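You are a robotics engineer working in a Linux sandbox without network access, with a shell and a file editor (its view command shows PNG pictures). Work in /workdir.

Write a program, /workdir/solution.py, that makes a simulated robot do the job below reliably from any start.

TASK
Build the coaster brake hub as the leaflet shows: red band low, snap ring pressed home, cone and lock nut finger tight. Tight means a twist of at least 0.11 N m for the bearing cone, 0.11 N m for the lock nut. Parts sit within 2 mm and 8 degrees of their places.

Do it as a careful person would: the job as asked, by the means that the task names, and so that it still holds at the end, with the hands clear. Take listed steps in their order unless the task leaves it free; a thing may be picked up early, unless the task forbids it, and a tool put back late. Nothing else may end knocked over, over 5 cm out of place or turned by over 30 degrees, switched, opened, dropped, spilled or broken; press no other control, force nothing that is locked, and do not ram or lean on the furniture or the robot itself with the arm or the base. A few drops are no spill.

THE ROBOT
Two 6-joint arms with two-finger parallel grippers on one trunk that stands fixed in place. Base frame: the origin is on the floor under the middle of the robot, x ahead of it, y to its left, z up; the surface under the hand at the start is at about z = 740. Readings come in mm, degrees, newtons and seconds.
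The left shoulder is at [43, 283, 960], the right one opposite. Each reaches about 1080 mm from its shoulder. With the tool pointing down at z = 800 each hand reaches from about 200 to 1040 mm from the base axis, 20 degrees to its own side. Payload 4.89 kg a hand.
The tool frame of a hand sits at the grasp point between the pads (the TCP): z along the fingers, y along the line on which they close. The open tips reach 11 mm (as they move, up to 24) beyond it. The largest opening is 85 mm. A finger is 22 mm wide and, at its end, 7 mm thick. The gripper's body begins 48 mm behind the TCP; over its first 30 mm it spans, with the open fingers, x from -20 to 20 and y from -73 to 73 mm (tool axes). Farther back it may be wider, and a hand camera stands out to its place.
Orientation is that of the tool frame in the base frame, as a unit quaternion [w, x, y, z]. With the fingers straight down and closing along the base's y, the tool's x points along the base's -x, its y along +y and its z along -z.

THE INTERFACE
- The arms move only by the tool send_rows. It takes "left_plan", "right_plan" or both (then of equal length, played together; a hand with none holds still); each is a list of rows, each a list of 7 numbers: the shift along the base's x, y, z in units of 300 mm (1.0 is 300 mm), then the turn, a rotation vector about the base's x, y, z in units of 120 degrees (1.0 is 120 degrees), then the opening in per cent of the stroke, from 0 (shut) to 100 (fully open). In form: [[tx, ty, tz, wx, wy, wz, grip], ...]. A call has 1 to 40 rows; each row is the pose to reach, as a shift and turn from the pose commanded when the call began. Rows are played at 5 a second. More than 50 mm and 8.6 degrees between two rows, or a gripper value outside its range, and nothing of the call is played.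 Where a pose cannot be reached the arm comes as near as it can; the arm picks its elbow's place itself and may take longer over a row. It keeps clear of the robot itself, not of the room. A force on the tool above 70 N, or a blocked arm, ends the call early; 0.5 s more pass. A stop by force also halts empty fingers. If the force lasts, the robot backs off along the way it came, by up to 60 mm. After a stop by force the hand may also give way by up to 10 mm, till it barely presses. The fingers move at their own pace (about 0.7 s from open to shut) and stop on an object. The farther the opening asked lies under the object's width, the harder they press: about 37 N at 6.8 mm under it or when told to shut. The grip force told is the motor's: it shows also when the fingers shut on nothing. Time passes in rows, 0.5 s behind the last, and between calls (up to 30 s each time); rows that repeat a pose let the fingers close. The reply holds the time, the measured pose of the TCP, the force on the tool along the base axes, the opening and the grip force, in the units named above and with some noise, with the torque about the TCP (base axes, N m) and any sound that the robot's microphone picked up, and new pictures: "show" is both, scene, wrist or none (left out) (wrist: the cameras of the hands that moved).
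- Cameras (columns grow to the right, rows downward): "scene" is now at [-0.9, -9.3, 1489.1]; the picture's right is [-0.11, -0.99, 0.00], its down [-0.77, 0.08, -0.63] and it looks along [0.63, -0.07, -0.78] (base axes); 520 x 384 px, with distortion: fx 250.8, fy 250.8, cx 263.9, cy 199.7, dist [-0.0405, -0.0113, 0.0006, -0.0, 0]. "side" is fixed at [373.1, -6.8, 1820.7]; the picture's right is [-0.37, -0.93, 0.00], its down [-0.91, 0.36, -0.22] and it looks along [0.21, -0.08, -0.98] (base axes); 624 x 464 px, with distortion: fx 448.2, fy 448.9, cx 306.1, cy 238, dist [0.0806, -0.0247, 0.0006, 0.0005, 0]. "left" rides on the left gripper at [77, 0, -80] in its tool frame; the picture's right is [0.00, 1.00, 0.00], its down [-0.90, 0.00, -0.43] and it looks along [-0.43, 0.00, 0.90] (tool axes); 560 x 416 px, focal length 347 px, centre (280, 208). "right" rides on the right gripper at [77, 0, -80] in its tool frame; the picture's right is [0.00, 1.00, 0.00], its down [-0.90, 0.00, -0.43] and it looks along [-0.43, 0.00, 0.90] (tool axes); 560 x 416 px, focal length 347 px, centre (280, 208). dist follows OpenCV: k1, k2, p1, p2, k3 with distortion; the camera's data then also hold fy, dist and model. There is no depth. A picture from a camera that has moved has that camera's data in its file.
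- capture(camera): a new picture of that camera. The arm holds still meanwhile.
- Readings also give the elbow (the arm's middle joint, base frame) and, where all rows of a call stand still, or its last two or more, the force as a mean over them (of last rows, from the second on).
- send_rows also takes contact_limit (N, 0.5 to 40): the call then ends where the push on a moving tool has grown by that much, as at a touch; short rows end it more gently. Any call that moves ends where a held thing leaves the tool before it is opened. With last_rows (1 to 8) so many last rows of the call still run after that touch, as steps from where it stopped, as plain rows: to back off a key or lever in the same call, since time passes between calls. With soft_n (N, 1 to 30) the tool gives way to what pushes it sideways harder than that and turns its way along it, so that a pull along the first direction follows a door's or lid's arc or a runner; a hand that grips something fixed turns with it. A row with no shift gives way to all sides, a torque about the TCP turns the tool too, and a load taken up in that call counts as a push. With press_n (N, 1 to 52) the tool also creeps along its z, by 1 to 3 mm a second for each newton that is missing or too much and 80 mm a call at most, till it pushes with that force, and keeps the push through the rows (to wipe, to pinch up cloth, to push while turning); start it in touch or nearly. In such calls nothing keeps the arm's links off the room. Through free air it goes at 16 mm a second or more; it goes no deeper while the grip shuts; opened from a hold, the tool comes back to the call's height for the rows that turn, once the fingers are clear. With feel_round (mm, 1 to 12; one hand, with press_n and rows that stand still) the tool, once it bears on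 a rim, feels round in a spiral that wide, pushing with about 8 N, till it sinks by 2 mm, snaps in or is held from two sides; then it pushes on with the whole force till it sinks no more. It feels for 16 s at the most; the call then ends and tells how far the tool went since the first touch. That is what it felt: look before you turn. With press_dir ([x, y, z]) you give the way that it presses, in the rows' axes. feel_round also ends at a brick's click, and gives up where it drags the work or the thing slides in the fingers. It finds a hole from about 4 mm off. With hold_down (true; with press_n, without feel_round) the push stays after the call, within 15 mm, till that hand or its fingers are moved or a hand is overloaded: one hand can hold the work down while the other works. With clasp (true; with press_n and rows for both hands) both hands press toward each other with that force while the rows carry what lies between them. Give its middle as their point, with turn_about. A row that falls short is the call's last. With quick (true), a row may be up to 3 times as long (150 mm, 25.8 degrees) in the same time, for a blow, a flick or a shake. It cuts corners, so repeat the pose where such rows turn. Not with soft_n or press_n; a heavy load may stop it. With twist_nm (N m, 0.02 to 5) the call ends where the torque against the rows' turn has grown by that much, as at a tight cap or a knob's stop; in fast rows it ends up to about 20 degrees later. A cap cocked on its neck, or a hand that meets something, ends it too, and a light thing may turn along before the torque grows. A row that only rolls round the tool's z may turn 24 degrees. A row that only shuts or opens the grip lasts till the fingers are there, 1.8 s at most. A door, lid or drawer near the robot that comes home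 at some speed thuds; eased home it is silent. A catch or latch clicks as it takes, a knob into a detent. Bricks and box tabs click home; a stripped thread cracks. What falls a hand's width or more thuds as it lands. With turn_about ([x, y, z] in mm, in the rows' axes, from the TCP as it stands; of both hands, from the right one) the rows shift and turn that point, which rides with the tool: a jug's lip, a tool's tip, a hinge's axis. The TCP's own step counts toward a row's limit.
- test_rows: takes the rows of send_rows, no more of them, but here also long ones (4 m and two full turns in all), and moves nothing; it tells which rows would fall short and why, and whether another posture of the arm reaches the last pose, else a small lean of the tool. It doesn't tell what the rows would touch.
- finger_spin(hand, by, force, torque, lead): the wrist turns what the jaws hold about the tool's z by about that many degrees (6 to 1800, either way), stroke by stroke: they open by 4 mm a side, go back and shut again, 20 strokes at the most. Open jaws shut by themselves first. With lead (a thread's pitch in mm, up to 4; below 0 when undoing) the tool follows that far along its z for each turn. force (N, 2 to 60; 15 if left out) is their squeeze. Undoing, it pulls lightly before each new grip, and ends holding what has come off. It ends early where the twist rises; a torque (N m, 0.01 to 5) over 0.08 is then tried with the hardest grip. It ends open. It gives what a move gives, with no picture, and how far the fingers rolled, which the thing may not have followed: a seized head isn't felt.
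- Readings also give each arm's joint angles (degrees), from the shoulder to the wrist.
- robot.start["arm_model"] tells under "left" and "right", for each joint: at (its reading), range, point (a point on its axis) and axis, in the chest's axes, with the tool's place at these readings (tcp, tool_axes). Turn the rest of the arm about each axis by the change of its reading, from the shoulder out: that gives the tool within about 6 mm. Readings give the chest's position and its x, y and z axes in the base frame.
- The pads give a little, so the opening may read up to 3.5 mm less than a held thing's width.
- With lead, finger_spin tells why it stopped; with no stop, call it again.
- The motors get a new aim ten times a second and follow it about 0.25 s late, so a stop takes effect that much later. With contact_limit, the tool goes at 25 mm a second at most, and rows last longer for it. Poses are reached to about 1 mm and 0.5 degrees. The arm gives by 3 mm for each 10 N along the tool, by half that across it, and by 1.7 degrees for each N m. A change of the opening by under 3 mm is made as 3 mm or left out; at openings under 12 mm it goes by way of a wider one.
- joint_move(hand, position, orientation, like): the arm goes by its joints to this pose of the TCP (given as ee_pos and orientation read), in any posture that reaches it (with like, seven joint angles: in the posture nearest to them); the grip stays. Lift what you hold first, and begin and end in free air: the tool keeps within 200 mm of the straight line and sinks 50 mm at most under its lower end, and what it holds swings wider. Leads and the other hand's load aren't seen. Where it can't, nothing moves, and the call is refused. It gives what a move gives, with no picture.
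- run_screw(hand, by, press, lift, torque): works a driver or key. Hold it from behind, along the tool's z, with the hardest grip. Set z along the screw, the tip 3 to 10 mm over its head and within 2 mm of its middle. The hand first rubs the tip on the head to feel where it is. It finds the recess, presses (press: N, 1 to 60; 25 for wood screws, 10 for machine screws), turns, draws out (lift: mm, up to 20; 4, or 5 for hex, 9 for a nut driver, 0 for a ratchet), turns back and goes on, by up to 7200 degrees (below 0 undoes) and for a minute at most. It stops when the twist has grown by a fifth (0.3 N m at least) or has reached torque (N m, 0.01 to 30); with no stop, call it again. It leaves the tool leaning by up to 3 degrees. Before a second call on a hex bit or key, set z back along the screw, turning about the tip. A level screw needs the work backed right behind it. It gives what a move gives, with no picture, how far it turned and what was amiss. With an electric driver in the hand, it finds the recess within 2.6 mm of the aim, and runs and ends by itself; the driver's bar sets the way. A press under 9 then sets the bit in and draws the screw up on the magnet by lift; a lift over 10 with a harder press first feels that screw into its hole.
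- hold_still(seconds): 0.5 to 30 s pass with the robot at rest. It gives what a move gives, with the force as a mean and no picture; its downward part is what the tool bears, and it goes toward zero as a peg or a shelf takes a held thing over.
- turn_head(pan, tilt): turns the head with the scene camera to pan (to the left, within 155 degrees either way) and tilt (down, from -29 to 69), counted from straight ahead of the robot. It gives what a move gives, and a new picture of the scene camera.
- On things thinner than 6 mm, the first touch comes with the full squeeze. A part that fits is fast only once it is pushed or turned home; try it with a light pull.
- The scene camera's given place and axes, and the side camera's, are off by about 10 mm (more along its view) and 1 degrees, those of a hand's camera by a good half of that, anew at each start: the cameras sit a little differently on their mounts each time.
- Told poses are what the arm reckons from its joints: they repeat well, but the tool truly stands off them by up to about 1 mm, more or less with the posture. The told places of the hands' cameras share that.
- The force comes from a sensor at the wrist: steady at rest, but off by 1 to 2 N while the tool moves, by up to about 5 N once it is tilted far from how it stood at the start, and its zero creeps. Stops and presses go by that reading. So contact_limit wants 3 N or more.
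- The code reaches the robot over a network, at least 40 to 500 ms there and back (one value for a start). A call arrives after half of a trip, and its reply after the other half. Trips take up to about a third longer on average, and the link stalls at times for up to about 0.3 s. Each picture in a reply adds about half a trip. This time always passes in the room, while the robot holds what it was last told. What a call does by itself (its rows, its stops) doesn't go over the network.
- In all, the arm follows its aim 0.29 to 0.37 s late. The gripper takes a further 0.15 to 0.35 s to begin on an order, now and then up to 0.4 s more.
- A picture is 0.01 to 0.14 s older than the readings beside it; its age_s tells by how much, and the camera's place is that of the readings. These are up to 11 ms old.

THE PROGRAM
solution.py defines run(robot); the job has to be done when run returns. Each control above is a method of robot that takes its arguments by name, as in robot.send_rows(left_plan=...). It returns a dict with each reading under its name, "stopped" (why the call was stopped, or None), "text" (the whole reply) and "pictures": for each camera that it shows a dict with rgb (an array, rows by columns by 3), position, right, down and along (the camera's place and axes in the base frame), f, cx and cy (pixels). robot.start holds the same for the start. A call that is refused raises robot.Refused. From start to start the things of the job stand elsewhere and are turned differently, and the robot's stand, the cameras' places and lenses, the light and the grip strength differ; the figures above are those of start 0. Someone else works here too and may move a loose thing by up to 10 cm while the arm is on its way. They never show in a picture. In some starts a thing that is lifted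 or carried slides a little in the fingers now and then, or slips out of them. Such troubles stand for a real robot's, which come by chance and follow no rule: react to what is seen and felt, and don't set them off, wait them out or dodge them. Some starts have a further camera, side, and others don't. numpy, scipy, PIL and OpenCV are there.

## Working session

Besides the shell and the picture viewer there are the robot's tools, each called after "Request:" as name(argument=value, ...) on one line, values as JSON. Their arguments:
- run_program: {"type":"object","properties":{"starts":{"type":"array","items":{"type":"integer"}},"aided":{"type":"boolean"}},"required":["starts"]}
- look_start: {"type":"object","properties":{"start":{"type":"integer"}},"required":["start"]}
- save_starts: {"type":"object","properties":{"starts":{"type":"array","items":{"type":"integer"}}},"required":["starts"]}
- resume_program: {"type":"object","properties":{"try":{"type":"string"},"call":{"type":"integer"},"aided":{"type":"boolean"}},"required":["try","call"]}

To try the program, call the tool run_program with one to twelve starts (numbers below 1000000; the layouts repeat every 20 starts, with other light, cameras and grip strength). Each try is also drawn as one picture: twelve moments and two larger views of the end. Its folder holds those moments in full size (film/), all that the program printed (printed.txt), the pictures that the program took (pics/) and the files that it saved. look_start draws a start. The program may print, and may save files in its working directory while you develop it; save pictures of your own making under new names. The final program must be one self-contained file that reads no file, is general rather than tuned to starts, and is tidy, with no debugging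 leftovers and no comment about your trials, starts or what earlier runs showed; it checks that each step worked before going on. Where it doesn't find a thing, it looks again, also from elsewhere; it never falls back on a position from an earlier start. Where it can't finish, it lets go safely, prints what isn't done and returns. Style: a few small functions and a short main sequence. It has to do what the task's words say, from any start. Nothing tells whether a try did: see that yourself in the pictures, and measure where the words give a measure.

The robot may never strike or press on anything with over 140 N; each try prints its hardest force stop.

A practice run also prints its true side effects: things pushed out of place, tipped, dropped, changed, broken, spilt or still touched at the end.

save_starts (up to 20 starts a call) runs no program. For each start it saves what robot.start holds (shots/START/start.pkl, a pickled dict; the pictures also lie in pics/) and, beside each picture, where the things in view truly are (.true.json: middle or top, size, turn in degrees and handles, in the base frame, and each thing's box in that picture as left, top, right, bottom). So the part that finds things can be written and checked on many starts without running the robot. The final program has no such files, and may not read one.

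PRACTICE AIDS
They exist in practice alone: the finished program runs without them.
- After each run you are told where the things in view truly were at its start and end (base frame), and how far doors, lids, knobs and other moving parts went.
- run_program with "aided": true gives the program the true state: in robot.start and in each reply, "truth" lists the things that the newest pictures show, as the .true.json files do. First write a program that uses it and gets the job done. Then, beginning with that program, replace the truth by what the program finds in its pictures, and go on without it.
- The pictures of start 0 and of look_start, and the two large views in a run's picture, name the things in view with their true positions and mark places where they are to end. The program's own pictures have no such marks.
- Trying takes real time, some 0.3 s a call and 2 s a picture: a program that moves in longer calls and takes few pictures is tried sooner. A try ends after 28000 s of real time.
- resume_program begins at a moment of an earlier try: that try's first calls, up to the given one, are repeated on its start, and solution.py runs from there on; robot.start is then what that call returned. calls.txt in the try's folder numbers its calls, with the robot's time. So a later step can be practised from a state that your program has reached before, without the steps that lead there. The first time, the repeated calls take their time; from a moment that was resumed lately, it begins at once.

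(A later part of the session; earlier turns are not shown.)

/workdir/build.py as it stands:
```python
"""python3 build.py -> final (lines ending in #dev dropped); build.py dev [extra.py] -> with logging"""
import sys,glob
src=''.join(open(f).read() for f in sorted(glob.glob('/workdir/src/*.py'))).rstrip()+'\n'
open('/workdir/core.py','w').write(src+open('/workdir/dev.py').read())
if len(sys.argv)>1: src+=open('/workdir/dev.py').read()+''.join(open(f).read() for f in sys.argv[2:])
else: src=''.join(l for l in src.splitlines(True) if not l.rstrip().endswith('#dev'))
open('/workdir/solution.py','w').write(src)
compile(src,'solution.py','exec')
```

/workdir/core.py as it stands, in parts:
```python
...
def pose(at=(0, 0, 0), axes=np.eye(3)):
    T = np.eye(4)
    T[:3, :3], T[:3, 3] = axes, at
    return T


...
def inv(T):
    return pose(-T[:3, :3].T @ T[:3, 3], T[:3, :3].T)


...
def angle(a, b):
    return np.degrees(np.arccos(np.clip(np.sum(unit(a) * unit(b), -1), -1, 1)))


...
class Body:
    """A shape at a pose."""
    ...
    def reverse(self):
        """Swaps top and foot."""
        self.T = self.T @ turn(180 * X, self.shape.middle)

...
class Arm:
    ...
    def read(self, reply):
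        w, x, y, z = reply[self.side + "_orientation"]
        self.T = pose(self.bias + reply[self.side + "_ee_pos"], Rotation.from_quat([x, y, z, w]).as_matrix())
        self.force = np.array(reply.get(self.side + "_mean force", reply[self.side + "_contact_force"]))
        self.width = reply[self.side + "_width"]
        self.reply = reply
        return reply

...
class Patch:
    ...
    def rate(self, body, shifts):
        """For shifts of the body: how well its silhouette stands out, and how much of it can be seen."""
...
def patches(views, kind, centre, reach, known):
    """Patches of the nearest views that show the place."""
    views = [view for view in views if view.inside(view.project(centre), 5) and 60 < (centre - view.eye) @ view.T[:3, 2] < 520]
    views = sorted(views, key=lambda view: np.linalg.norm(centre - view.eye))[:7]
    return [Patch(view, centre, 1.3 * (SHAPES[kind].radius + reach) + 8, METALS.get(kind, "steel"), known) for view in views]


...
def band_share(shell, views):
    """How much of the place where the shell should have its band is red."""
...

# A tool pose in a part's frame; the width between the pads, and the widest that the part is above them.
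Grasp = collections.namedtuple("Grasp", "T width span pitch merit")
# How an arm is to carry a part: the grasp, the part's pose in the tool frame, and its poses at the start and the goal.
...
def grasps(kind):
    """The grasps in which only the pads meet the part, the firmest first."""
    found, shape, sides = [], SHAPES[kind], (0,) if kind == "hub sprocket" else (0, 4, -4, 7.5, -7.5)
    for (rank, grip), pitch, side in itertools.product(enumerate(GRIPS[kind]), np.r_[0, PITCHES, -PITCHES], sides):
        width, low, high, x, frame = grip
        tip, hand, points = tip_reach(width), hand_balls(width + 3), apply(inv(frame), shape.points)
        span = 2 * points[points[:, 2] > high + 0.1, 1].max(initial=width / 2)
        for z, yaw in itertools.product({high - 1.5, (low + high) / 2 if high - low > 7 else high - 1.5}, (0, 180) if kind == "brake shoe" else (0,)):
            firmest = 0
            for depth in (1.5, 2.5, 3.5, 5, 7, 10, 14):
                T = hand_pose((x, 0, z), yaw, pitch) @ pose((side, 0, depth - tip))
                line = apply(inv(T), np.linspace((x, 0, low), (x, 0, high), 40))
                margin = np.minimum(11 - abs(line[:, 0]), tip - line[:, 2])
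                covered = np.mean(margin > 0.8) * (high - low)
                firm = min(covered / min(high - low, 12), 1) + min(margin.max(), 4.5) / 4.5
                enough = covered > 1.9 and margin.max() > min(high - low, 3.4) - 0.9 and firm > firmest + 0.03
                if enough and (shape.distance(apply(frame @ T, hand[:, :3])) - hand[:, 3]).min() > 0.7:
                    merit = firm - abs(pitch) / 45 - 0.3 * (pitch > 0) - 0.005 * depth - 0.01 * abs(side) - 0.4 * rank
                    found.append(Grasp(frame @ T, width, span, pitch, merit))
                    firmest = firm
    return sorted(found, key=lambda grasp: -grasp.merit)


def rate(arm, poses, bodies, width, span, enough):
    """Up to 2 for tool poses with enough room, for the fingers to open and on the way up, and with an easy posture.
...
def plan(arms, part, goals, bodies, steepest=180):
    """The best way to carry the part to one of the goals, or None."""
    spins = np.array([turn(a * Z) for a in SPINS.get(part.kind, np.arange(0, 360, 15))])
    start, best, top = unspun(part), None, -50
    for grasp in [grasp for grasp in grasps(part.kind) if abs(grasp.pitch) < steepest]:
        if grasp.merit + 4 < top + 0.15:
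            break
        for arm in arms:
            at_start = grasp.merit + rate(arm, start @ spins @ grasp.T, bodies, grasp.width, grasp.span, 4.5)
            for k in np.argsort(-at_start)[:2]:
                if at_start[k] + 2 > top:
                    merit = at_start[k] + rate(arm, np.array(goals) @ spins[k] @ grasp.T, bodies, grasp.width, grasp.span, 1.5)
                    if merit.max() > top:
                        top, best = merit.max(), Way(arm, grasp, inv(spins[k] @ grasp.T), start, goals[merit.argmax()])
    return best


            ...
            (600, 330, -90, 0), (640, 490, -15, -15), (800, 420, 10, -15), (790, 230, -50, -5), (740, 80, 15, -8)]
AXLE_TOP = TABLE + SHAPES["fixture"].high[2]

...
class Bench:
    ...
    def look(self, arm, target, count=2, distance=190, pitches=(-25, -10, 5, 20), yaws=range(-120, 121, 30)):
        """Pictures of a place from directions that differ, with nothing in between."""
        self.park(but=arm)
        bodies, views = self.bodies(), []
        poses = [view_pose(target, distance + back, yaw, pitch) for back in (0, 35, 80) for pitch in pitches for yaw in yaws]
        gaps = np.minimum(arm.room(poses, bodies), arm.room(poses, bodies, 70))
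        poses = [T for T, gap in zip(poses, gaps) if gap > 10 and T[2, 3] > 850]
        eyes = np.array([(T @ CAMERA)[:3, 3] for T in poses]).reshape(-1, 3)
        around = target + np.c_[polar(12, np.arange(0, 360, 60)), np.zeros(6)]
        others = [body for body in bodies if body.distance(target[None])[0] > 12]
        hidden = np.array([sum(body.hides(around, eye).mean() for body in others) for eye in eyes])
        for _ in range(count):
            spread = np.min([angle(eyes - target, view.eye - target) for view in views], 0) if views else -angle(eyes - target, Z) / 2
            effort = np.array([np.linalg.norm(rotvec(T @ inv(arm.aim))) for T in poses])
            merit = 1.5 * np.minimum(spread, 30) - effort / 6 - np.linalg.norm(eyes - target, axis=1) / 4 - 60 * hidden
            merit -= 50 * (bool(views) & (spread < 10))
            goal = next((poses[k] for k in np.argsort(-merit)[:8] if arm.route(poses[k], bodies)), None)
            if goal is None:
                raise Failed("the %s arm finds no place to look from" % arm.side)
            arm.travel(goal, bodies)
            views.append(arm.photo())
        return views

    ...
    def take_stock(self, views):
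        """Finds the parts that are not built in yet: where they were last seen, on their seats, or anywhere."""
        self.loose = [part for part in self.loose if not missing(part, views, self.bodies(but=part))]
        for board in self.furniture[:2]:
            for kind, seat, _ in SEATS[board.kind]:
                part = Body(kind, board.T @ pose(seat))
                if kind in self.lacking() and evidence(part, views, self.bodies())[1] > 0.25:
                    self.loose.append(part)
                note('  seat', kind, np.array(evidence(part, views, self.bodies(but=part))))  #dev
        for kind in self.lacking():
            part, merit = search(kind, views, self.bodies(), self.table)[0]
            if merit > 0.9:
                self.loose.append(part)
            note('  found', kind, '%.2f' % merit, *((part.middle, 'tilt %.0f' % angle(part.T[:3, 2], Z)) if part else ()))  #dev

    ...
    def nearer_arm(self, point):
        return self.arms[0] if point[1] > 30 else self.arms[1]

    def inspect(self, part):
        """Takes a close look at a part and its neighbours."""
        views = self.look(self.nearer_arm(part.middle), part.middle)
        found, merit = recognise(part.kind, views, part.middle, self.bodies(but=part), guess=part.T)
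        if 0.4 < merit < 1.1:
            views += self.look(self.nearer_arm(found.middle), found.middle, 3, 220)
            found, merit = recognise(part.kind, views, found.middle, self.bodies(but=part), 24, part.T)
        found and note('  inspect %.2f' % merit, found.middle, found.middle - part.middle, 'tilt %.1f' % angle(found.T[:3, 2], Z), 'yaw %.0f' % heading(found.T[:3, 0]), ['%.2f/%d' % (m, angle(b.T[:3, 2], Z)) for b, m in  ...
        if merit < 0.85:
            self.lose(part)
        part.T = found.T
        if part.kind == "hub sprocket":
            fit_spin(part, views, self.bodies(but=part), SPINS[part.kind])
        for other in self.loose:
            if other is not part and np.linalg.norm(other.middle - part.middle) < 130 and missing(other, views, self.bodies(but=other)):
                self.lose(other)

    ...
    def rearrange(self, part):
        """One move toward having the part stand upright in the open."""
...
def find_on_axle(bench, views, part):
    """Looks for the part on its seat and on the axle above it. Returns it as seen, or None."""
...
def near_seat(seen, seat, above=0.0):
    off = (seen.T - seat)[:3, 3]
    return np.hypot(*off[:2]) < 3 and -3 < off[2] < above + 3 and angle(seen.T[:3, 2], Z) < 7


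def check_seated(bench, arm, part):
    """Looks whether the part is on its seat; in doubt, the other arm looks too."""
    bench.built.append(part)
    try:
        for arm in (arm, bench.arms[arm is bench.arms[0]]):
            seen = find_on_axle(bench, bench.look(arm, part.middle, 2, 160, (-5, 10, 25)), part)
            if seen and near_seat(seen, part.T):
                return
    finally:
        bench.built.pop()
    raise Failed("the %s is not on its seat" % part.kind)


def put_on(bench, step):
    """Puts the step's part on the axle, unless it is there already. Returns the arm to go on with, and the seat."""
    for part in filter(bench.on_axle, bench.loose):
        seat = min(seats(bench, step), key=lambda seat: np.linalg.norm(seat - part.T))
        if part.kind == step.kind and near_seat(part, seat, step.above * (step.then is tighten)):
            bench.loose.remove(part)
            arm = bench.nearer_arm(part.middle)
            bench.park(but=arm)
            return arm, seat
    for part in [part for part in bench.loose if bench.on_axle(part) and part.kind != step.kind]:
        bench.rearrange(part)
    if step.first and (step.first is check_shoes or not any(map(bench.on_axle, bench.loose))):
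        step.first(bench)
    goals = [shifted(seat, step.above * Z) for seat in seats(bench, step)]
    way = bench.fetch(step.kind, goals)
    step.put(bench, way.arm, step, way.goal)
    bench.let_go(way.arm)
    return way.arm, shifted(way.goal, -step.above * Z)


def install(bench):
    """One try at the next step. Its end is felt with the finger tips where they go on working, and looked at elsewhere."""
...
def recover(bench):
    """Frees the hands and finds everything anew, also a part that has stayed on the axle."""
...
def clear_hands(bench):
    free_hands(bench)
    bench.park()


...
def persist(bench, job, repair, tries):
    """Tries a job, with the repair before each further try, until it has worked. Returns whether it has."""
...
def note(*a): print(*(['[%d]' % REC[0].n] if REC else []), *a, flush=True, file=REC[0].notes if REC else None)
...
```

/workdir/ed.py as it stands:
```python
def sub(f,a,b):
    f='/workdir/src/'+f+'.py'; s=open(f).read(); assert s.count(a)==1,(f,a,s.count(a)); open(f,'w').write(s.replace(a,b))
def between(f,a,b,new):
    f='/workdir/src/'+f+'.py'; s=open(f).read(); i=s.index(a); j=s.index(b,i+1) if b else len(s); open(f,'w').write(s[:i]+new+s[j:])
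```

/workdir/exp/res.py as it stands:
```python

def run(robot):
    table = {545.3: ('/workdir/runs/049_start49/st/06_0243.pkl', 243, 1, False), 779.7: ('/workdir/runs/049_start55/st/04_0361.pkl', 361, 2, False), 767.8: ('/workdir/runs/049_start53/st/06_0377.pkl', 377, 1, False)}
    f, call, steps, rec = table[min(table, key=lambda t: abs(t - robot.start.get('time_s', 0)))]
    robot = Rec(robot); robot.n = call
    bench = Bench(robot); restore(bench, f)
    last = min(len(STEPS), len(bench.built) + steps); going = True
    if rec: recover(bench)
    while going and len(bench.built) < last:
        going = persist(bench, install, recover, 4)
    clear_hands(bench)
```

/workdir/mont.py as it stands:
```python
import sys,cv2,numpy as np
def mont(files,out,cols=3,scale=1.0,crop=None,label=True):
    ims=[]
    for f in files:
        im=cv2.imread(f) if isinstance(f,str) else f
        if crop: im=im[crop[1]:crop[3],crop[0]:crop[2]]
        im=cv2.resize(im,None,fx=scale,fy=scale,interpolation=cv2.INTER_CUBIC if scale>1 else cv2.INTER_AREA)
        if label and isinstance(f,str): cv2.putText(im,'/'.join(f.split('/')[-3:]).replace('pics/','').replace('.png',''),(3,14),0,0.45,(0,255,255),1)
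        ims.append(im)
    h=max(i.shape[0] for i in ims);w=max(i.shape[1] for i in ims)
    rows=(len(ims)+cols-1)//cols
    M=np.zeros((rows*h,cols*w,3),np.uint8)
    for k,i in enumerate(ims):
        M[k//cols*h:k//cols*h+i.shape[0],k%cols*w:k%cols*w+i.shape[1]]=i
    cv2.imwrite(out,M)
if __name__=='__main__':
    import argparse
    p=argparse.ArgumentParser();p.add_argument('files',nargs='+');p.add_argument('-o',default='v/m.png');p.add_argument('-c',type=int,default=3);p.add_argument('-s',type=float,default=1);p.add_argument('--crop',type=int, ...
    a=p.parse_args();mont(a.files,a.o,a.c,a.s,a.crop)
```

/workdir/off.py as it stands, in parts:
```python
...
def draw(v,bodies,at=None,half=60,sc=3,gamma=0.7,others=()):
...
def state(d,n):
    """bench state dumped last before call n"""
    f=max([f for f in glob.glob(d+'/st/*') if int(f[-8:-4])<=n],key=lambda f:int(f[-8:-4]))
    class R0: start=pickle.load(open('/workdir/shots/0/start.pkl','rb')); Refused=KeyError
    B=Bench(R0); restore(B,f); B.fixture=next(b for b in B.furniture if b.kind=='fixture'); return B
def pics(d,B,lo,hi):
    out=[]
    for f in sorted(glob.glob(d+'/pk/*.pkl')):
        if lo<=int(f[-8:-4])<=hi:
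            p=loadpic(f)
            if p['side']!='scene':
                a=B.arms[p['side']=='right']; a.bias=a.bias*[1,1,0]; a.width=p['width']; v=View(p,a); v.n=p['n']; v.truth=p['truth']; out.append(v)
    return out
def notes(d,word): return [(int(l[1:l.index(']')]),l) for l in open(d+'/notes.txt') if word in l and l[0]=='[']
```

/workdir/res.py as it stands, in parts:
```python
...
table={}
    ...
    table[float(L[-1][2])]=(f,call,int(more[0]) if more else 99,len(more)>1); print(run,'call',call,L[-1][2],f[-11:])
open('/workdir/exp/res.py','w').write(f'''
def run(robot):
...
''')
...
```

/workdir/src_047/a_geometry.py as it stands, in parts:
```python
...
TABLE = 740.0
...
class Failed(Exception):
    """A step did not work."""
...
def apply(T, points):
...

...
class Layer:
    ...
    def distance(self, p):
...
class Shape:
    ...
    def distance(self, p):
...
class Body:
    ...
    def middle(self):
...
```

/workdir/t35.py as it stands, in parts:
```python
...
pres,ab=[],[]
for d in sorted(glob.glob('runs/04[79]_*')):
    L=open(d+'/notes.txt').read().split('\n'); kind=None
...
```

```bash
cd /workdir; grep -v '  seat \|wiggle\|settle' runs/050_start53/notes.txt | head -9 | cut -c1-150; echo ---; grep -v '  seat \|wiggle\|settle\| sink' runs/052_start49/notes.txt | cut -c1-170 | head -24; echo ---; grep -v '  seat \|wiggle\|settle\| sink' runs/051_start55/notes.txt | cut -c1-170 | head -44
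```

```text
[377] STEP 6 hub shell t=768
[381]   shoes [1.   0.99]
[381]   pinch right 1.5149787615936656 0
[384]    sink  0.2 [-1.  -1.6  0.8]
[387]   pinched 32.8 [-0.99 -1.28  0.64] 0.1
[391]    sink  -0.8 [-0.4  0.   0.6]
[393]    sink  1.7 [-0.3 -0.4  3.2]
[393]    top -0.8
[400]   inspect 1.24 [ 635.1  -348.89  787.  ] [-0.1  -0.25  0.  ] tilt 0.0 yaw -1 ['1.20/0', '1.16/179', '0.88/9', '0.88/7']
---
[243] STEP 6 hub shell t=546
[247]   shoes [0.93 1.  ]
[247]   pinch left 1.6315024938246383 1
[252]   pinched 33.2 [ 0.92 -1.24 -0.96] 0.1
[261]    top -0.6
[270]   inspect 1.45 [ 694.56 -376.35  768.92] [-0.08  0.53  0.  ] tilt 90.0 yaw -2 ['1.30/89', '1.13/89', '1.08/89', '0.84/89']
[270]   plan right pitch -42 width 47 held [-51.33   0.    67.65] yaws 88 -0 tilts 48 42 [ 474. -309.  740.]
[273]   hover [-0.27 -0.34  0.  ]
[277]   grip 46.8 [0.25 0.67 0.36] [-2.62 -1.91 -0.17]
[280]   in hand 0.19 (slid 0.33) [-0.35  0.2  -0.33] [ 0.    0.08 -0.  ] width 46.8  [(array([-16.76,   0.12,   4.02]), 30)]
[289]   inspect 0.13 [ 463.78 -310.75  775.  ] [-10.22  -1.75   0.  ] tilt 0.0 yaw 0 ['0.12/89', '0.12/89', '0.12/89', '0.09/179']
[289] TROUBLE the hub shell is no longer where it was
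[337]   found hub shell 1.35 [ 417.38 -308.56  775.  ] tilt 0
[337] STEP 6 hub shell t=724
[342]   shoes [0.98 0.98]
[342]   pinch left 1.6315024938246383 1
[349]   pinched 33.2 [ 0.39 -1.07 -0.49] 0.1
[355]    top -0.7
[363]   inspect 1.28 [ 416.85 -308.26  775.  ] [-0.53  0.3  -0.  ] tilt 0.0 yaw -3 ['1.22/0', '1.19/179', '0.83/0', '0.79/8']
[363]   plan right pitch 0 width 47 held [ 0.    0.   82.97] yaws -3 30 tilts 0 0 [650.05  38.84 778.5 ]
[366]   hover [-0.53 -0.02  0.  ]
[370]   grip 46.8 [ 0.39  0.05 -0.27] [-0.53 -1.38 -0.07]
[373]   in hand 0.62 (slid 0.64) [-0.83  0.01  0.05] [0.06 0.04 0.  ] width 46.8  [(array([ 0.69,  1.67, -0.38]), 0)]
[391]   seated 0.67 [0.67 0.6  0.59] [ 1.03  0.84 -0.84] [0.13 0.09 0.33] [([651.0, 41.0, 813.0], 107.0, 0, [778.0, 848.0])]
---
[361] STEP 4 brake shoe t=780
[366]   inspect 0.10 [ 601.47 -199.83  755.69] [ 10.31 -10.21  -1.14] tilt 90.0 yaw 167 ['0.08/90', '0.04/0', '0.04/0', '0.04/0']
[366] TROUBLE the brake shoe is no longer where it was
[414]   found brake shoe 0.95 [ 634.36 -205.17  757.12] tilt 90
[414] STEP 4 brake shoe t=879
[418]   inspect 1.37 [ 631.93 -204.63  753.33] [-2.43  0.55 -3.8 ] tilt 56.4 yaw 163 ['1.34/56', '1.33/56', '1.15/46', '0.95/90']
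[418]   plan right pitch -64 width 32 held [-20.14   0.    35.59] yaws 159 -0 tilts 8 64 [ 464.21 -269.88  740.  ]
[421]   hover [-0.18  0.6   0.  ]
[425]   grip 30.0 [-0.18  0.5  -0.39] [-1.28  0.09  3.39]
[426] TROUBLE the right arm was stopped: stopped in row 6 (right hand): the held thing left the tool; the commanded pose is now the measured one
[474]   found brake shoe 1.56 [ 591.01 -199.58  746.93] tilt 90
[474] STEP 4 brake shoe t=1007
[478]   inspect 1.62 [ 590.63 -199.32  746.93] [-0.38  0.27  0.  ] tilt 89.5 yaw 147 ['1.58/90', '1.57/88', '1.48/90', '1.39/90']
[478]   plan right pitch -64 width 32 held [-9.57  0.   21.82] yaws 49 -30 tilts 27 51 [ 484.73 -159.34  743.71]
[481]   hover [ 0.  -0.6  0. ]
[485]   grip 31.6 [-0.04 -0.66 -0.21] [0.58 0.51 0.88]
[488]   in hand 0.85 (slid 0.85) [0.24 0.14 0.37] [ 0.02  0.16 -0.07] width 31.6  [(array([ 0.55, -1.42,  0.22]), 167)]
[498]   inspect 1.43 [ 477.56 -155.28  753.  ] [ 1.25 -0.94 -3.71] tilt 0.0 yaw 152 ['1.41/0', '1.29/0', '1.28/9', '1.27/9']
[498]   plan right pitch 14 width 32 held [-5.03  0.   35.64] yaws -28 0 tilts 14 14 [699.43  -8.97 785.  ]
[501]   hover [-0.37  0.23  0.  ]
[505]   grip 31.6 [-0.23 -0.62  0.14] [0.21 0.54 0.85]
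[508]   in hand 0.40 (slid 0.66) [-3.67  0.07  2.95] [-0.   -1.52 -0.  ] width 31.6 SLID [(array([-2.28, -1.02,  2.98]), 180)]
[513]    in False [ 1.43 -0.92  1.48] [1.3 0.1 0.2]
[522]   seated 0.71 [0.71 0.63 0.27] [-0.43 -0.13 -0.79] [ 0.95 -1.24  0.03] [([710.0, -8.0, 798.0], 96.0, 180, [785.0, 811.0]), ([690.0, -10.0, 798.0], -89.0, 180, [785.
[522]     through 0.09 [1.54 0.84]
[522] STEP 5 clutch cone t=1107
[526]   shoes [1. 1.]
[530]   inspect 1.50 [ 604.17 -247.84  752.  ] [0.33 0.17 0.  ] tilt 0.0 yaw 0 ['1.46/0', '1.14/179', '1.08/0', '0.96/1']
[530]   plan right pitch -28 width 31 held [-6.81  0.   32.88] yaws 0 -30 tilts 28 28 [699.43  -8.97 807.  ]
[533]   hover [-0.1  -0.35  0.  ]
[537]   grip 30.8 [-0.49 -0.7   0.27] [ 0.34 -2.14  1.81]
[539] TROUBLE the right arm was stopped: stopped in row 5 (right hand): the held thing left the tool; the commanded pose is now the measured one
[594]   found clutch cone 1.33 [ 558.95 -285.11  752.  ] tilt 180
[594] STEP 5 clutch cone t=1242
[598]   shoes [1. 1.]
[603]   inspect 1.40 [ 559.15 -285.54  752.  ] [ 0.2  -0.43  0.  ] tilt 180.0 yaw -180 ['1.36/0', '1.36/179', '1.25/179', '1.12/6']
[603]   plan right pitch -135 width 31 held [-6.25 -0.   11.82] yaws -60 30 tilts 45 45 [562.39 -30.   755.25]
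[606]   hover [-0.43  0.18  0.  ]
[610]   grip 30.8 [-0.04 -0.35  0.46] [ 0.91 -0.03  0.28]
[613]   in hand 0.41 (slid 0.66) [-1.05 -0.01  1.03] [ 0.03 -2.68 -0.03] width 30.4 SLID [(array([ 0.42, -1.4 ,  0.07]), 94)]
[622]   inspect 1.55 [551.5  -35.91 755.25] [-0.5   0.09  0.  ] tilt 90.0 yaw -60 ['1.52/89', '1.51/89', '1.41/89', '1.19/89']
[622]   plan left pitch -42 width 31 held [-9.7   0.   31.85] yaws 30 -30 tilts 48 42 [435.  42. 740.]
[627]   hover [0.61 0.53 0.  ]
[631]   grip 30.4 [ 0.27 -0.19 -0.25] [ 2.89 -0.54  1.83]
```

```bash
cd /workdir && cat > t38.py <<'EOF'
from off import *
ims=[]
for d in sorted(glob.glob('runs/04[79]_*')):
    L=open(d+'/notes.txt').read().split('\n')
    try: i=next(i for i,l in enumerate(L) if 'STEP 6' in l); j=next(i for i,l in enumerate(L) if 'STEP 7' in l)
    except StopIteration: continue
    num=lambda l:int(l[1:l.index(']')])
    B=state(d,num(L[i])); s=next(p for p in B.loose if p.kind=='hub shell')
    def both(b,V):
        r=Body(b.kind,b.T); r.reverse(); return '%.2f/%.2f'%(band_share(b,V),band_share(r,V))
    far=patches(pics(d,B,0,43),'hub shell',s.middle,10,[]); far=[p.view for p in far]
    n=num(next(l for l in L[i:j] if 'inspect' in l)); V=pics(d,B,n-3,n)
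    m=num([l for l in L[i:j] if 'seated' in l][-1]); W=pics(d,B,m-4,m)
    seat=Body('hub shell',B.fixture.T@pose(38.5*Z))
    print(d[5:],'tilt %.0f'%angle(s.T[:3,2],Z),'far',both(s,far),'inspect',both(s,V),[round(angle(v.eye-s.middle,Z)) for v in V],'seated',both(seat,W),[round(angle(v.eye-seat.middle,Z)) for v in W])
    if d[-2:] in ('53','18'): ims+=[draw(v,[s],half=75,sc=2.4) for v in V]
cv2.imwrite('v/m.png',np.hstack(ims))
for g in grasps('hub shell'):
    if g.pitch in (-42,-52,-64,-90) and g.merit>-0.6: print(g.pitch,g.width,g.span,inv(g.T)[:3,3].round(0),'%.2f'%g.merit,end=' | ')
EOF
python3 t38.py; echo; grep -h -A9 'STEP 6' runs/0[34]*/notes.txt | grep -A1 'inspect.*tilt [1-9][0-9]' | grep 'plan\|inspect' | cut -c1-130
```

```text
047_start17 tilt 5 far 0.65/0.00 inspect 0.00/0.00 [3, 12] seated 0.00/0.00 [17, 17]
047_start18 tilt 0 far 0.38/0.00 inspect 0.00/0.00 [4, 11] seated 0.00/0.00 [16, 16]
047_start21 tilt 0 far 0.58/0.00 inspect 0.00/0.00 [3, 12] seated 0.00/0.00 [17, 17]
047_start22 tilt 9 far 0.62/0.00 inspect 0.00/0.00 [5, 11] seated 0.00/0.00 [14, 15]
047_start24 tilt 4 far 0.54/0.00 inspect 0.00/0.00 [4, 10] seated 0.00/0.00 [15, 16]
047_start26 tilt 16 far 0.63/0.00 inspect 0.46/0.00 [3, 27] seated 0.00/0.00 [17, 17]
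049_start45 tilt 0 far 0.33/0.00 inspect 0.00/0.00 [3, 12] seated 0.00/0.00 [17, 17]
049_start50 tilt 9 far 0.54/0.00 inspect 0.20/0.00 [3, 28] seated 0.00/0.00 [15, 15]
049_start52 tilt 0 far 0.38/0.00 inspect 0.00/0.00 [4, 11] seated 0.00/0.00 [17, 16]
049_start53 tilt 0 far 0.38/0.00 inspect 0.00/0.00 [4, 11] seated 0.00/0.00 [16, 16]
049_start56 tilt 0 far 0.48/0.00 inspect 0.00/0.00 [4, 12] seated 0.00/0.00 [15, 15]
049_start59 tilt 90 far 0.84/0.00 inspect 0.86/0.00 [6, 25] seated 0.00/0.00 [14, 15]
-42 47 47.0 [-51.   0.  68.] 0.73 | -42 47 47.0 [-51.   0.  69.] 0.58 | -42 47 47.0 [-50.   0.  69.] 0.58 | -52 47 47.0 [-59.   0.  59.] 0.56 | -42 43 57.84113496567998 [-16.   0.  41.] 0.56 | -42 47 47.0 [-53.   0.  69.] 0.55 | -52 47 47.0 [-58.   0.  60.] 0.42 | -52 43 57.84113496567998 [-24.   0.  40.] 0.39 | -52 47 47.0 [-59.   0.  60.] 0.34 | -52 43 57.84113496567998 [-20.   0.  37.] 0.33 | -64 47 47.0 [-66.   0.  48.] 0.31 | -52 47 47.0 [-61.   0.  60.] 0.28 | -42 43 57.84113496567998 [-16.   0.  43.] 0.26 | -42 47 47.0 [-50.   0.  70.] 0.24 | -42 70 70.0 [-11. -35.  23.] 0.24 | -52 43 57.84113496567998 [-24.   0.  41.] 0.24 | -42 70 70.0 [-15. -35.  22.] 0.22 | -42 47 47.0 [-53.   0.  70.] 0.21 | -42 70 70.0 [-15. -35.  23.] 0.20 | -42 70 70.0 [ -7. -35.  23.] 0.20 | -42 70 70.0 [-11. -35.  22.] 0.18 | -64 43 57.84113496567998 [-31.   0.  36.] 0.15 | -42 70 70.0 [ -7. -35.  22.] 0.14 | -64 43 57.84113496567998 [-27.   0.  34.] 0.12 | -42 70 70.0 [-11. -35.  25.] 0.11 | -52 43 57.84113496567998 [-20.   0.  39.] 0.08 | -42 70 70.0 [-15. -35.  25.] 0.07 | -42 70 70.0 [ -7. -35.  25.] 0.07 | -42 70 70.0 [-19. -35.  22.] 0.07 | -64 43 57.84113496567998 [-35.   0.  23.] 0.07 | -64 43 57.84113496567998 [-24.   0.  30.] 0.07 | -42 70 70.0 [ -4. -35.  21.] 0.05 | -42 70 70.0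 [-15. -35.  25.] 0.04 | -42 70 70.0 [-19. -35.  25.] 0.04 | -64 43 57.84113496567998 [-24.   0.  32.] 0.04 | -52 47 47.0 [-58.   0.  61.] 0.03 | -52 70 70.0 [-13. -35.  21.] 0.02 | -42 70 70.0 [-11. -35.  26.] 0.01 | -42 70 70.0 [-19. -35.  25.] 0.00 | -42 70 70.0 [-11. -35.  25.] 0.00 | -52 70 70.0 [-17. -35.  20.] -0.01 | -52 47 47.0 [-61.   0.  61.] -0.01 | -52 70 70.0 [-17. -35.  21.] -0.02 | -52 70 70.0 [ -9. -35.  21.] -0.02 | -64 47 47.0 [-69.   0.  47.] -0.02 | -52 43 57.84113496567998 [-24.   0.  42.] -0.03 | -42 70 70.0 [-15. -35.  26.] -0.03 | -42 70 70.0 [ -7. -35.  26.] -0.03 | -42 70 70.0 [ -7. -35.  25.] -0.03 | -52 70 70.0 [-17. -35.  23.] -0.04 | -52 70 70.0 [-13. -35.  20.] -0.05 | -52 70 70.0 [-13. -35.  23.] -0.05 | -42 43 57.84113496567998 [-16.   0.  45.] -0.06 | -64 47 47.0 [-66.   0.  49.] -0.06 | -42 70 70.0 [-19. -35.  26.] -0.07 | -52 70 70.0 [-10. -35.  20.] -0.08 | -52 70 70.0 [-13. -35.  23.] -0.08 | -64 47 47.0 [-69.   0.  48.] -0.09 | -52 70 70.0 [-17. -35.  23.] -0.09 | -52 70 70.0 [ -9. -35.  23.] -0.09 | -42 70 70.0 [-11. -35.  27.] -0.10 | -52 70 70.0 [-10. -35.  23.] -0.12 | -64 43 57.84113496567998 [-27.   0.  35.] -0.12 | -42 47 47.0 [-50.   0.  71.] -0.12 | -42 70 70.0 [-15. -35.  27.] -0.14 | -42 70 70.0 [ -4. -35.  23.] -0.14 | -42 47 47.0 [-53.   0.  71.] -0.16 | -42 70 70.0 [ -7. -35.  27.] -0.17 | -42 70 70.0 [-15. -35.  27.] -0.17 | -64 47 47.0 [-66.   0.  49.] -0.17 | -42 70 70.0 [-19. -35.  27.] -0.17 | -52 70 70.0 [-13. -35.  24.] -0.19 | -52 70 70.0 [-21. -35.  23.] -0.21 | -42 70 70.0 [-19. -35.  27.] -0.21 | -42 70 70.0 [-11. -35.  27.] -0.21 | -52 70 70.0 [-17. -35.  24.] -0.23 | -52 70 70.0 [ -6. -35.  19.] -0.23 | -64 70 70.0 [-15. -35.  20.] -0.24 | -52 70 70.0 [ -9. -35.  24.] -0.24 | -52 70 70.0 [-21. -35.  23.]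 -0.25 | -64 70 70.0 [-20. -35.  19.] -0.26 | -52 70 70.0 [-21. -35.  24.] -0.26 | -52 70 70.0 [ -6. -35.  21.] -0.27 | -64 70 70.0 [-19. -35.  20.] -0.28 | -64 70 70.0 [-11. -35.  20.] -0.28 | -42 43 57.84113496567998 [-16.   0.  46.] -0.28 | -52 70 70.0 [-17. -35.  25.] -0.28 | -64 70 70.0 [-16. -35.  19.] -0.30 | -90 47 47.0 [-73.   0.  16.] -0.30 | -64 47 47.0 [-69.   0.  49.] -0.31 | -52 70 70.0 [-13. -35.  25.] -0.32 | -52 70 70.0 [-21. -35.  25.] -0.32 | -52 70 70.0 [-13. -35.  25.] -0.32 | -64 70 70.0 [-20. -35.  21.] -0.33 | -42 70 70.0 [-15. -35.  29.] -0.33 | -64 70 70.0 [-12. -35.  19.] -0.33 | -42 70 70.0 [ -7. -35.  27.] -0.33 | -52 43 57.84113496567998 [-20.   0.  40.] -0.36 | -42 70 70.0 [-22. -35.  27.] -0.36 | -52 70 70.0 [-17. -35.  25.] -0.36 | -64 70 70.0 [-16. -35.  21.] -0.37 | -64 70 70.0 [-15. -35.  21.] -0.37 | -42 70 70.0 [-19. -35.  29.] -0.37 | -42 70 70.0 [-11. -35.  29.] -0.37 | -52 70 70.0 [-21. -35.  25.] -0.40 | -42 70 70.0 [-22. -35.  29.] -0.41 | -64 70 70.0 [-19. -35.  21.] -0.41 | -64 70 70.0 [-12. -35.  21.] -0.41 | -52 70 70.0 [-10. -35.  25.] -0.42 | -90 43 57.84113496567998 [-35.   0.  17.] -0.43 | -42 70 70.0 [ -4. -35.  25.] -0.43 | -64 43 57.84113496567998 [-27.   0.  36.] -0.44 | -64 43 57.84113496567998 [-24.   0.  34.] -0.44 | -90 43 57.84113496567998 [-39.   0.  17.] -0.47 | -90 43 57.84113496567998 [-31.   0.  17.] -0.47 | -52 70 70.0 [-17. -35.  26.] -0.49 | -52 70 70.0 [ -9. -35.  25.] -0.50 | -90 43 57.84113496567998 [-42.   0.  17.] -0.50 | -90 43 57.84113496567998 [-28.   0.  17.] -0.50 | -90 43 57.84113496567998 [-46.   0.  17.] -0.50 | -64 70 70.0 [-23. -35.  21.] -0.50 | -90 47 47.0 [-73.   0.  18.] -0.51 | -52 43 57.84113496567998 [-20.   0.  41.] -0.52 | -64 70 70.0 [ -8. -35.  18.] -0.52 | -52 70 70.0 [-21. -35.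  26.] -0.53 | -52 70 70.0 [-13. -35.  26.] -0.53 | -64 70 70.0 [-11. -35.  21.] -0.54 | -64 70 70.0 [-15. -35.  22.] -0.55 | -64 70 70.0 [-19. -35.  22.] -0.59 | -64 70 70.0 [-24. -35.  21.] -0.59 | 
[357]   inspect 1.37 [ 340.   -323.61  768.92] [-0.24 -0.65  0.  ] tilt 90.0 yaw -168 ['1.22/90', '1.09/89', '0.89/89', '0.82/89']
[357]   plan left pitch -42 side -7.5 held [-15.92   0.    41.13] yaws 12 -30 tilts 48 42 [396. -75. 740.]
[425]   inspect 1.40 [ 339.97 -323.51  768.92] [-0.03  0.1   0.  ] tilt 90.0 yaw -17 ['1.27/89', '1.08/89', '0.88/89', '0.80/89']
[425]   plan left pitch -42 side -7.5 held [-15.92   0.    41.13] yaws 12 -30 tilts 48 42 [396. -75. 740.]
[495]   inspect 1.42 [ 339.9  -323.53  768.92] [-0.07 -0.02  0.  ] tilt 90.0 yaw 12 ['1.28/89', '1.11/89', '0.88/89', '0.82/89']
[495]   plan left pitch -42 side -7.5 held [-15.92   0.    41.13] yaws 12 -30 tilts 48 42 [396. -75. 740.]
[560]   inspect 1.35 [ 339.82 -323.39  768.92] [-0.08  0.14  0.  ] tilt 90.0 yaw 12 ['1.21/89', '1.07/89', '0.88/89', '0.81/89']
[560]   plan left pitch -42 side -7.5 held [-15.92   0.    41.13] yaws 12 -30 tilts 48 42 [396. -75. 740.]
[624]   inspect 1.33 [ 340.05 -323.44  768.92] [ 0.23 -0.05  0.  ] tilt 90.0 yaw 12 ['1.19/89', '1.06/89', '0.88/89', '0.78/89']
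[624]   plan left pitch -42 side -7.5 held [-15.92   0.    41.13] yaws 12 -30 tilts 48 42 [396. -75. 740.]
[690]   inspect 1.36 [ 339.79 -322.98  768.92] [-0.26  0.46  0.  ] tilt 90.0 yaw 12 ['1.22/90', '1.07/89', '0.90/89', '0.82/89']
[690]   plan left pitch -42 side -7.5 held [-15.92   0.    41.13] yaws 12 -30 tilts 48 42 [396. -75. 740.]
[754]   inspect 1.35 [ 340.03 -323.38  768.92] [ 0.25 -0.41  0.  ] tilt 90.0 yaw 12 ['1.21/89', '1.08/89', '0.86/89', '0.84/89']
[754]   plan left pitch -42 side -7.5 held [-15.92   0.    41.13] yaws 12 -30 tilts 48 42 [396. -75. 740.]
[261]   inspect 1.29 [ 695.78 -376.52  768.92] [ 0.56 -1.35  0.  ] tilt 90.0 yaw -92 ['1.25/89', '1.14/89', '0.93/89', '0.80/89']
[261]   plan right pitch -42 side -7.5 held [-15.92   0.    41.13] yaws 88 -0 tilts 48 42 [ 474. -309.  740.]
[356]   inspect 1.37 [ 339.89 -323.76  768.92] [-0.35 -0.81  0.  ] tilt 90.0 yaw -168 ['1.21/90', '1.15/89', '0.89/89', '0.82/89']
[356]   plan left pitch -90 width 43 held [-27.5    0.    17.12] yaws 12 30 tilts 0 77 [402.82 -71.06 745.25]
[399]   inspect 1.33 [ 830.22 -240.35  780.17] [-1.11 -0.84  0.  ] tilt 16.4 yaw -40 ['1.24/15', '1.20/15', '0.74/0', '0.66/179']
[399]   plan right pitch 0 width 47 held [ 0.    0.   82.97] yaws 2 30 tilts 16 0 [650.7   39.72 778.5 ]
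[261]   inspect 1.45 [ 694.69 -376.31  768.92] [0.04 0.57 0.  ] tilt 90.0 yaw -2 ['1.32/89', '1.17/89', '1.08/89', '0.83/89']
[261]   plan right pitch -42 width 47 held [-51.33   0.    67.65] yaws 88 -0 tilts 48 42 [ 474. -309.  740.]
[334]   inspect 1.44 [ 694.41 -376.32  768.92] [-0.39  0.34  0.  ] tilt 90.0 yaw -1 ['1.30/89', '1.13/89', '1.07/89', '0.84/89']
[334]   plan right pitch -42 width 47 held [-51.33   0.    67.65] yaws 89 -0 tilts 48 42 [ 474. -309.  740.]
[411]   inspect 1.44 [ 694.41 -376.23  768.92] [-0.35  0.15  0.  ] tilt 90.0 yaw -2 ['1.30/89', '1.18/89', '1.08/89', '0.84/89']
[411]   plan right pitch -42 width 47 held [-51.33   0.    67.65] yaws 88 -0 tilts 48 42 [ 474. -309.  740.]
[484]   inspect 1.39 [ 694.95 -376.17  768.92] [0.08 0.49 0.  ] tilt 90.0 yaw -1 ['1.25/89', '1.13/89', '1.01/89', '0.84/89']
[484]   plan right pitch -42 width 47 held [-51.33   0.    67.65] yaws 89 -0 tilts 48 42 [ 474. -309.  740.]
[558]   inspect 1.40 [ 694.98 -376.28  768.92] [0.23 0.27 0.  ] tilt 90.0 yaw -1 ['1.25/89', '1.11/89', '1.02/89', '0.83/89']
[558]   plan right pitch -42 width 47 held [-51.33   0.    67.65] yaws 89 -0 tilts 48 42 [ 474. -309.  740.]
[634]   inspect 1.44 [ 694.9  -376.48  768.92] [0.11 0.05 0.  ] tilt 90.0 yaw -2 ['1.30/90', '1.15/89', '1.06/89', '0.83/89']
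[634]   plan right pitch -42 width 47 held [-51.33   0.    67.65] yaws 88 -0 tilts 48 42 [ 474. -309.  740.]
[706]   inspect 1.45 [ 694.59 -376.45  768.92] [-0.32  0.05  0.  ] tilt 90.0 yaw -1 ['1.30/89', '1.14/89', '1.07/89', '0.83/89']
[706]   plan right pitch -42 width 47 held [-51.33   0.    67.65] yaws 89 -0 tilts 48 42 [ 474. -309.  740.]
[778]   inspect 1.45 [ 694.67 -376.45  768.92] [-0.23  0.11  0.  ] tilt 90.0 yaw -2 ['1.30/89', '1.16/89', '1.07/89', '0.83/89']
[778]   plan right pitch -42 width 47 held [-51.33   0.    67.65] yaws 88 -0 tilts 48 42 [ 474. -309.  740.]
[849]   inspect 1.41 [ 694.6  -376.32  768.92] [-0.08  0.17  0.  ] tilt 90.0 yaw -2 ['1.27/89', '1.13/89', '1.04/89', '0.84/89']
[849]   plan right pitch -42 width 47 held [-51.33   0.    67.65] yaws 88 -0 tilts 48 42 [ 474. -309.  740.]
[921]   inspect 1.42 [ 694.69 -376.45  768.92] [-0.31  0.22  0.  ] tilt 90.0 yaw -1 ['1.27/89', '1.13/89', '1.04/89', '0.84/89']
[921]   plan right pitch -42 width 47 held [-51.33   0.    67.65] yaws 89 -0 tilts 48 42 [ 474. -309.  740.]
[409]   inspect 1.38 [ 339.41 -320.82  768.92] [0.15 0.18 0.  ] tilt 90.0 yaw -78 ['1.23/89', '1.00/89', '0.82/89', '0.78/89']
[409]   plan right pitch -90 width 43 held [-27.5    0.    17.12] yaws 12 30 tilts 0 77 [402.82 -71.06 745.25]
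```

View /workdir/v/m.png

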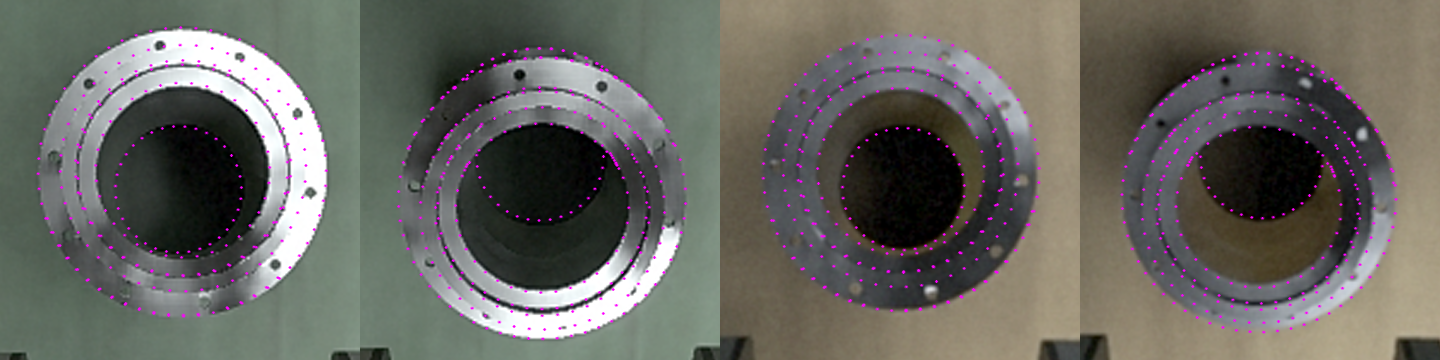

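```bash
cd /workdir && python3 - <<'EOF'
from ed import *
sub('g_bench','others = [body for body in bodies if body.distance(target[None])[0] > 12]','others = [body for body in bodies if min(body.distance(target[None])[0], np.linalg.norm(body.middle - target)) > 12]')
sub('g_bench','''        views = self.look(self.nearer_arm(part.middle), part.middle)
        found, merit''','''        views = self.look(self.nearer_arm(part.middle), part.middle)
        if part.kind == "hub shell":
            views += self.look(self.nearer_arm(part.middle), part.middle, 1, pitches=BAND_PITCHES)
        found, merit''')
sub('g_bench','''AXLE_TOP = TABLE''','''BAND_PITCHES = (22, 34)  # from these the camera sees past the flange onto the shell's band
AXLE_TOP = TABLE''')
between('h_job','def check_seated(bench, arm, part):','def put_on(','''def check_seated(bench, arm, part):
    """Looks whether the part is on its seat; in doubt, the other arm looks too."""
    bench.built.append(part)
    try:
        for arm in (arm, bench.arms[arm is bench.arms[0]]):
            views = bench.look(arm, part.middle, 2, 160, BAND_PITCHES if part.kind == "hub shell" else (-5, 10, 25))
            seen = find_on_axle(bench, views, part)
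            if seen and near_seat(seen, part.T):
                return check_band(bench, seen, views) if part.kind == "hub shell" else None
    finally:
        bench.built.pop()
    raise Failed("the %s is not on its seat" % part.kind)


def check_band(bench, shell, views):
    """The red band has to be low. A shell that is the other way up is noted as such, to be taken off again."""
    low = band_share(shell, views)
    shell.reverse()
    note('  band %.2f %.2f' % (low, band_share(shell, views)))  #dev
    if band_share(shell, views) > low + 0.1:
        bench.loose.append(shell)
        raise Failed("the red band is not low")


''')
sub('f_plan','''# A tool pose in a part's frame; the width between the pads, and the widest that the part is above them.
Grasp = collections.namedtuple("Grasp", "T width span pitch merit")''','''# A tool pose in a part's frame; the width between the pads, and the widest that the part is above them; how far the pads
# are from the part's middle, along its axis.
Grasp = collections.namedtuple("Grasp", "T width span lever pitch merit")''')
sub('f_plan','Grasp(frame @ T, width, span, pitch, merit)','Grasp(frame @ T, width, span, abs(apply(frame, (x, 0, z))[2] - shape.middle[2]), pitch, merit)')
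sub('f_plan','''        for arm in arms:
            at_start = grasp.merit + rate(''','''        droop = (start[2, 2] < 0.7) * max(grasp.lever - 20, 0) / 10
        for arm in arms:
            at_start = grasp.merit - droop + rate(''')
EOF
grep -n "def reverse" -A5 src/a_geometry.py; python3 res.py 049_start52:$(grep -m1 'STEP 6' runs/049_start52/notes.txt | sed 's/\[\([0-9]*\)\].*/\1/'):1 && python3 - <<'EOF'
s=open('/workdir/exp/res.py').read()
s=s.replace("    last = min(","""    shell = next(p for p in bench.loose if p.kind == 'hub shell')
    bench.inspect(shell); shell.reverse()
    for k in range(2):
        shell = next(p for p in bench.loose if p.kind == 'hub shell')
        if k: bench.inspect(shell); shell.reverse()
        bench.rearrange(shell); note('HARNESS turned', k)
    shell = next(p for p in bench.loose if p.kind == 'hub shell')
    shell.reverse(); bench.inspect(shell); note('HARNESS sees tilt', angle(shell.T[:3, 2], Z)); shell.reverse()
    keep, bench.inspect = bench.inspect, lambda part: None
    try: install(bench)
    except Failed as e: note('HARNESS', e)
    bench.inspect = keep
    del bench.inspect
    recover(bench)
    last = 8; going = True
    while going and len(bench.built) < last:
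        going = persist(bench, install, recover, 5)
    clear_hands(bench); return
    last = min(""")
open('/workdir/exp/res.py','w').write(s)
EOF
python3 build.py dev exp/res.py
```

```text
167:    def reverse(self):
168-        """Swaps top and foot."""
169-        self.T = self.T @ turn(180 * X, self.shape.middle)
170-
171-    def distance(self, points):
172-        return self.shape.distance(apply(inv(self.T), points))
049_start52 call 279 584.6 06_0279.pkl
```

Request:
resume_program(try="049_start52", call=279, aided=true)

```text
start 52: the program crashed; ended at 693 s after 50 calls; force stops 0; side effects: none; picture: runs/053_start52/film.png
truly, at the start (base frame, mm): large dust cover middle [642.0, 144.0, 764.0], turned -85.0 degrees; large ball ring middle [635.0, 234.0, 765.0], turned -85.0 degrees; clutch spring middle [523.0, -84.0, 747.0], turned 65.0 degrees; brake shoe middle [589.0, -148.0, 753.0], turned 157.0 degrees; brake shoe middle [503.0, -173.0, 753.0], turned -149.0 degrees; clutch cone middle [501.0, -127.0, 752.0], turned 164.0 degrees; hub shell middle [706.0, -238.0, 787.0], turned 78.0 degrees; large ball ring middle [805.0, 243.0, 765.0], turned -85.0 degrees; driver middle [717.0, -10.0, 760.0], turned 157.0 degrees; small dust cover middle [717.0, 326.0, 763.0], turned -85.0 degrees; hub sprocket middle [737.0, 152.0, 765.0], turned -85.0 degrees; small ball ring middle [724.0, 241.0, 764.0], turned -85.0 degrees; snap ring middle [628.0, 319.0, 764.0], turned -85.0 degrees; bearing cone middle [597.0, -239.0, 757.0], turned -56.0 degrees; lock nut middle [575.0, -340.0, 762.0], turned -90.0 degrees; hub parts board middle [662.0, -275.0, 754.0], turned -90.0 degrees
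truly, at the end (base frame, mm): large dust cover middle [600.0, -60.0, 776.0], turned -121.0 degrees; large ball ring middle [600.0, -60.0, 781.0], turned -118.0 degrees; clutch spring middle [600.0, -60.0, 803.0], turned 48.0 degrees; brake shoe middle [609.0, -60.0, 798.0], turned -90.0 degrees; brake shoe middle [591.0, -60.0, 798.0], turned 91.0 degrees; clutch cone middle [600.0, -60.0, 819.0], turned 179.0 degrees; hub shell middle [435.0, -309.0, 775.0], turned 54.0 degrees; large ball ring middle [805.0, 243.0, 765.0], turned -85.0 degrees; driver middle [717.0, -10.0, 760.0], turned 157.0 degrees; small dust cover middle [717.0, 326.0, 763.0], turned -85.0 degrees; hub sprocket middle [737.0, 152.0, 765.0], turned -85.0 degrees; small ball ring middle [724.0, 241.0, 764.0], turned -85.0 degrees; snap ring middle [628.0, 319.0, 764.0], turned -85.0 degrees; bearing cone middle [597.0, -239.0, 757.0], turned -56.0 degrees; lock nut middle [575.0, -340.0, 762.0], turned -90.0 degrees; hub parts board middle [662.0, -275.0, 754.0], turned -90.0 degrees
Traceback (most recent call last):
  File "solution.py", line 1917, in run
    try: install(bench)
         ~~~~~~~^^^^^^^
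  File "solution.py", line 1770, in install
    dump(bench, '%02d' % len(bench.built)); note('STEP', len(bench.built), step.kind, 't=%.0f' % max(a.reply['time_s'] for a in bench.arms))  #dev
    ~~~~^^^^^^^^^^^^^^^^^^^^^^^^^^^^^^^^^^
  File "solution.py", line 1893, in dump
    pickle.dump(d, open('st/%s_%04d.pkl' % (tag, REC[0].n), 'wb'))
    ~~~~~~~~~~~^^^^^^^^^^^^^^^^^^^^^^^^^^^^^^^^^^^^^^^^^^^^^^^^^^^
AttributeError: Can't get local object 'run.<locals>.<lambda>'
```

```bash
cd /workdir && d=$(ls -d runs/053_*); grep -v '  seat \|wiggle\|settle\| sink\|hover\|through' $d/notes.txt | cut -c1-165 | head -64
```

```text
[285]   inspect 1.43 [ 704.84 -237.98  787.  ] [-0.49 -0.26  0.  ] tilt 0.0 yaw -3 ['1.37/0', '1.31/0', '1.18/179', '0.96/0']
[285]   plan right pitch -135 width 43 held [-32.25  -0.    -9.63] yaws -33 0 tilts 45 45 [ 665.   -309.    780.92]
[292]   grip 43.6 [ 0.76  0.55 -0.69] [-0.94  0.89 -0.24]
[295]   in hand 0.30 (slid 0.39) [0.04 0.25 0.08] [-0.09  0.    0.09] width 43.6  [(array([-0.  , -1.11, -0.91]), 90)]
[300] HARNESS turned 0
[307]   inspect 1.38 [ 629.38 -315.83  780.92] [-0.62 -6.83  0.  ] tilt 90.0 yaw 90 ['1.23/90', '1.06/89', '0.91/90', '0.82/89']
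[307]   plan right pitch -52 width 43 held [-23.58   0.    40.16] yaws 0 -0 tilts 38 52 [ 435. -309.  740.]
[314]   grip 43.6 [ 0.1   0.11 -0.45] [-0.23  0.93  0.97]
[317]   in hand 0.56 (slid 0.56) [-0.12  0.11 -0.14] [-0.12 -0.2  -0.16] width 43.6  [(array([ 0.25, -0.79,  0.09]), 179)]
[322] HARNESS turned 1
[329]   inspect 1.41 [ 434.38 -308.93  775.  ] [-0.62  0.07  0.  ] tilt 180.0 yaw 1 ['1.36/179', '1.26/179', '1.20/0', '0.74/12']
[329] HARNESS sees tilt 179.9998379381087
```

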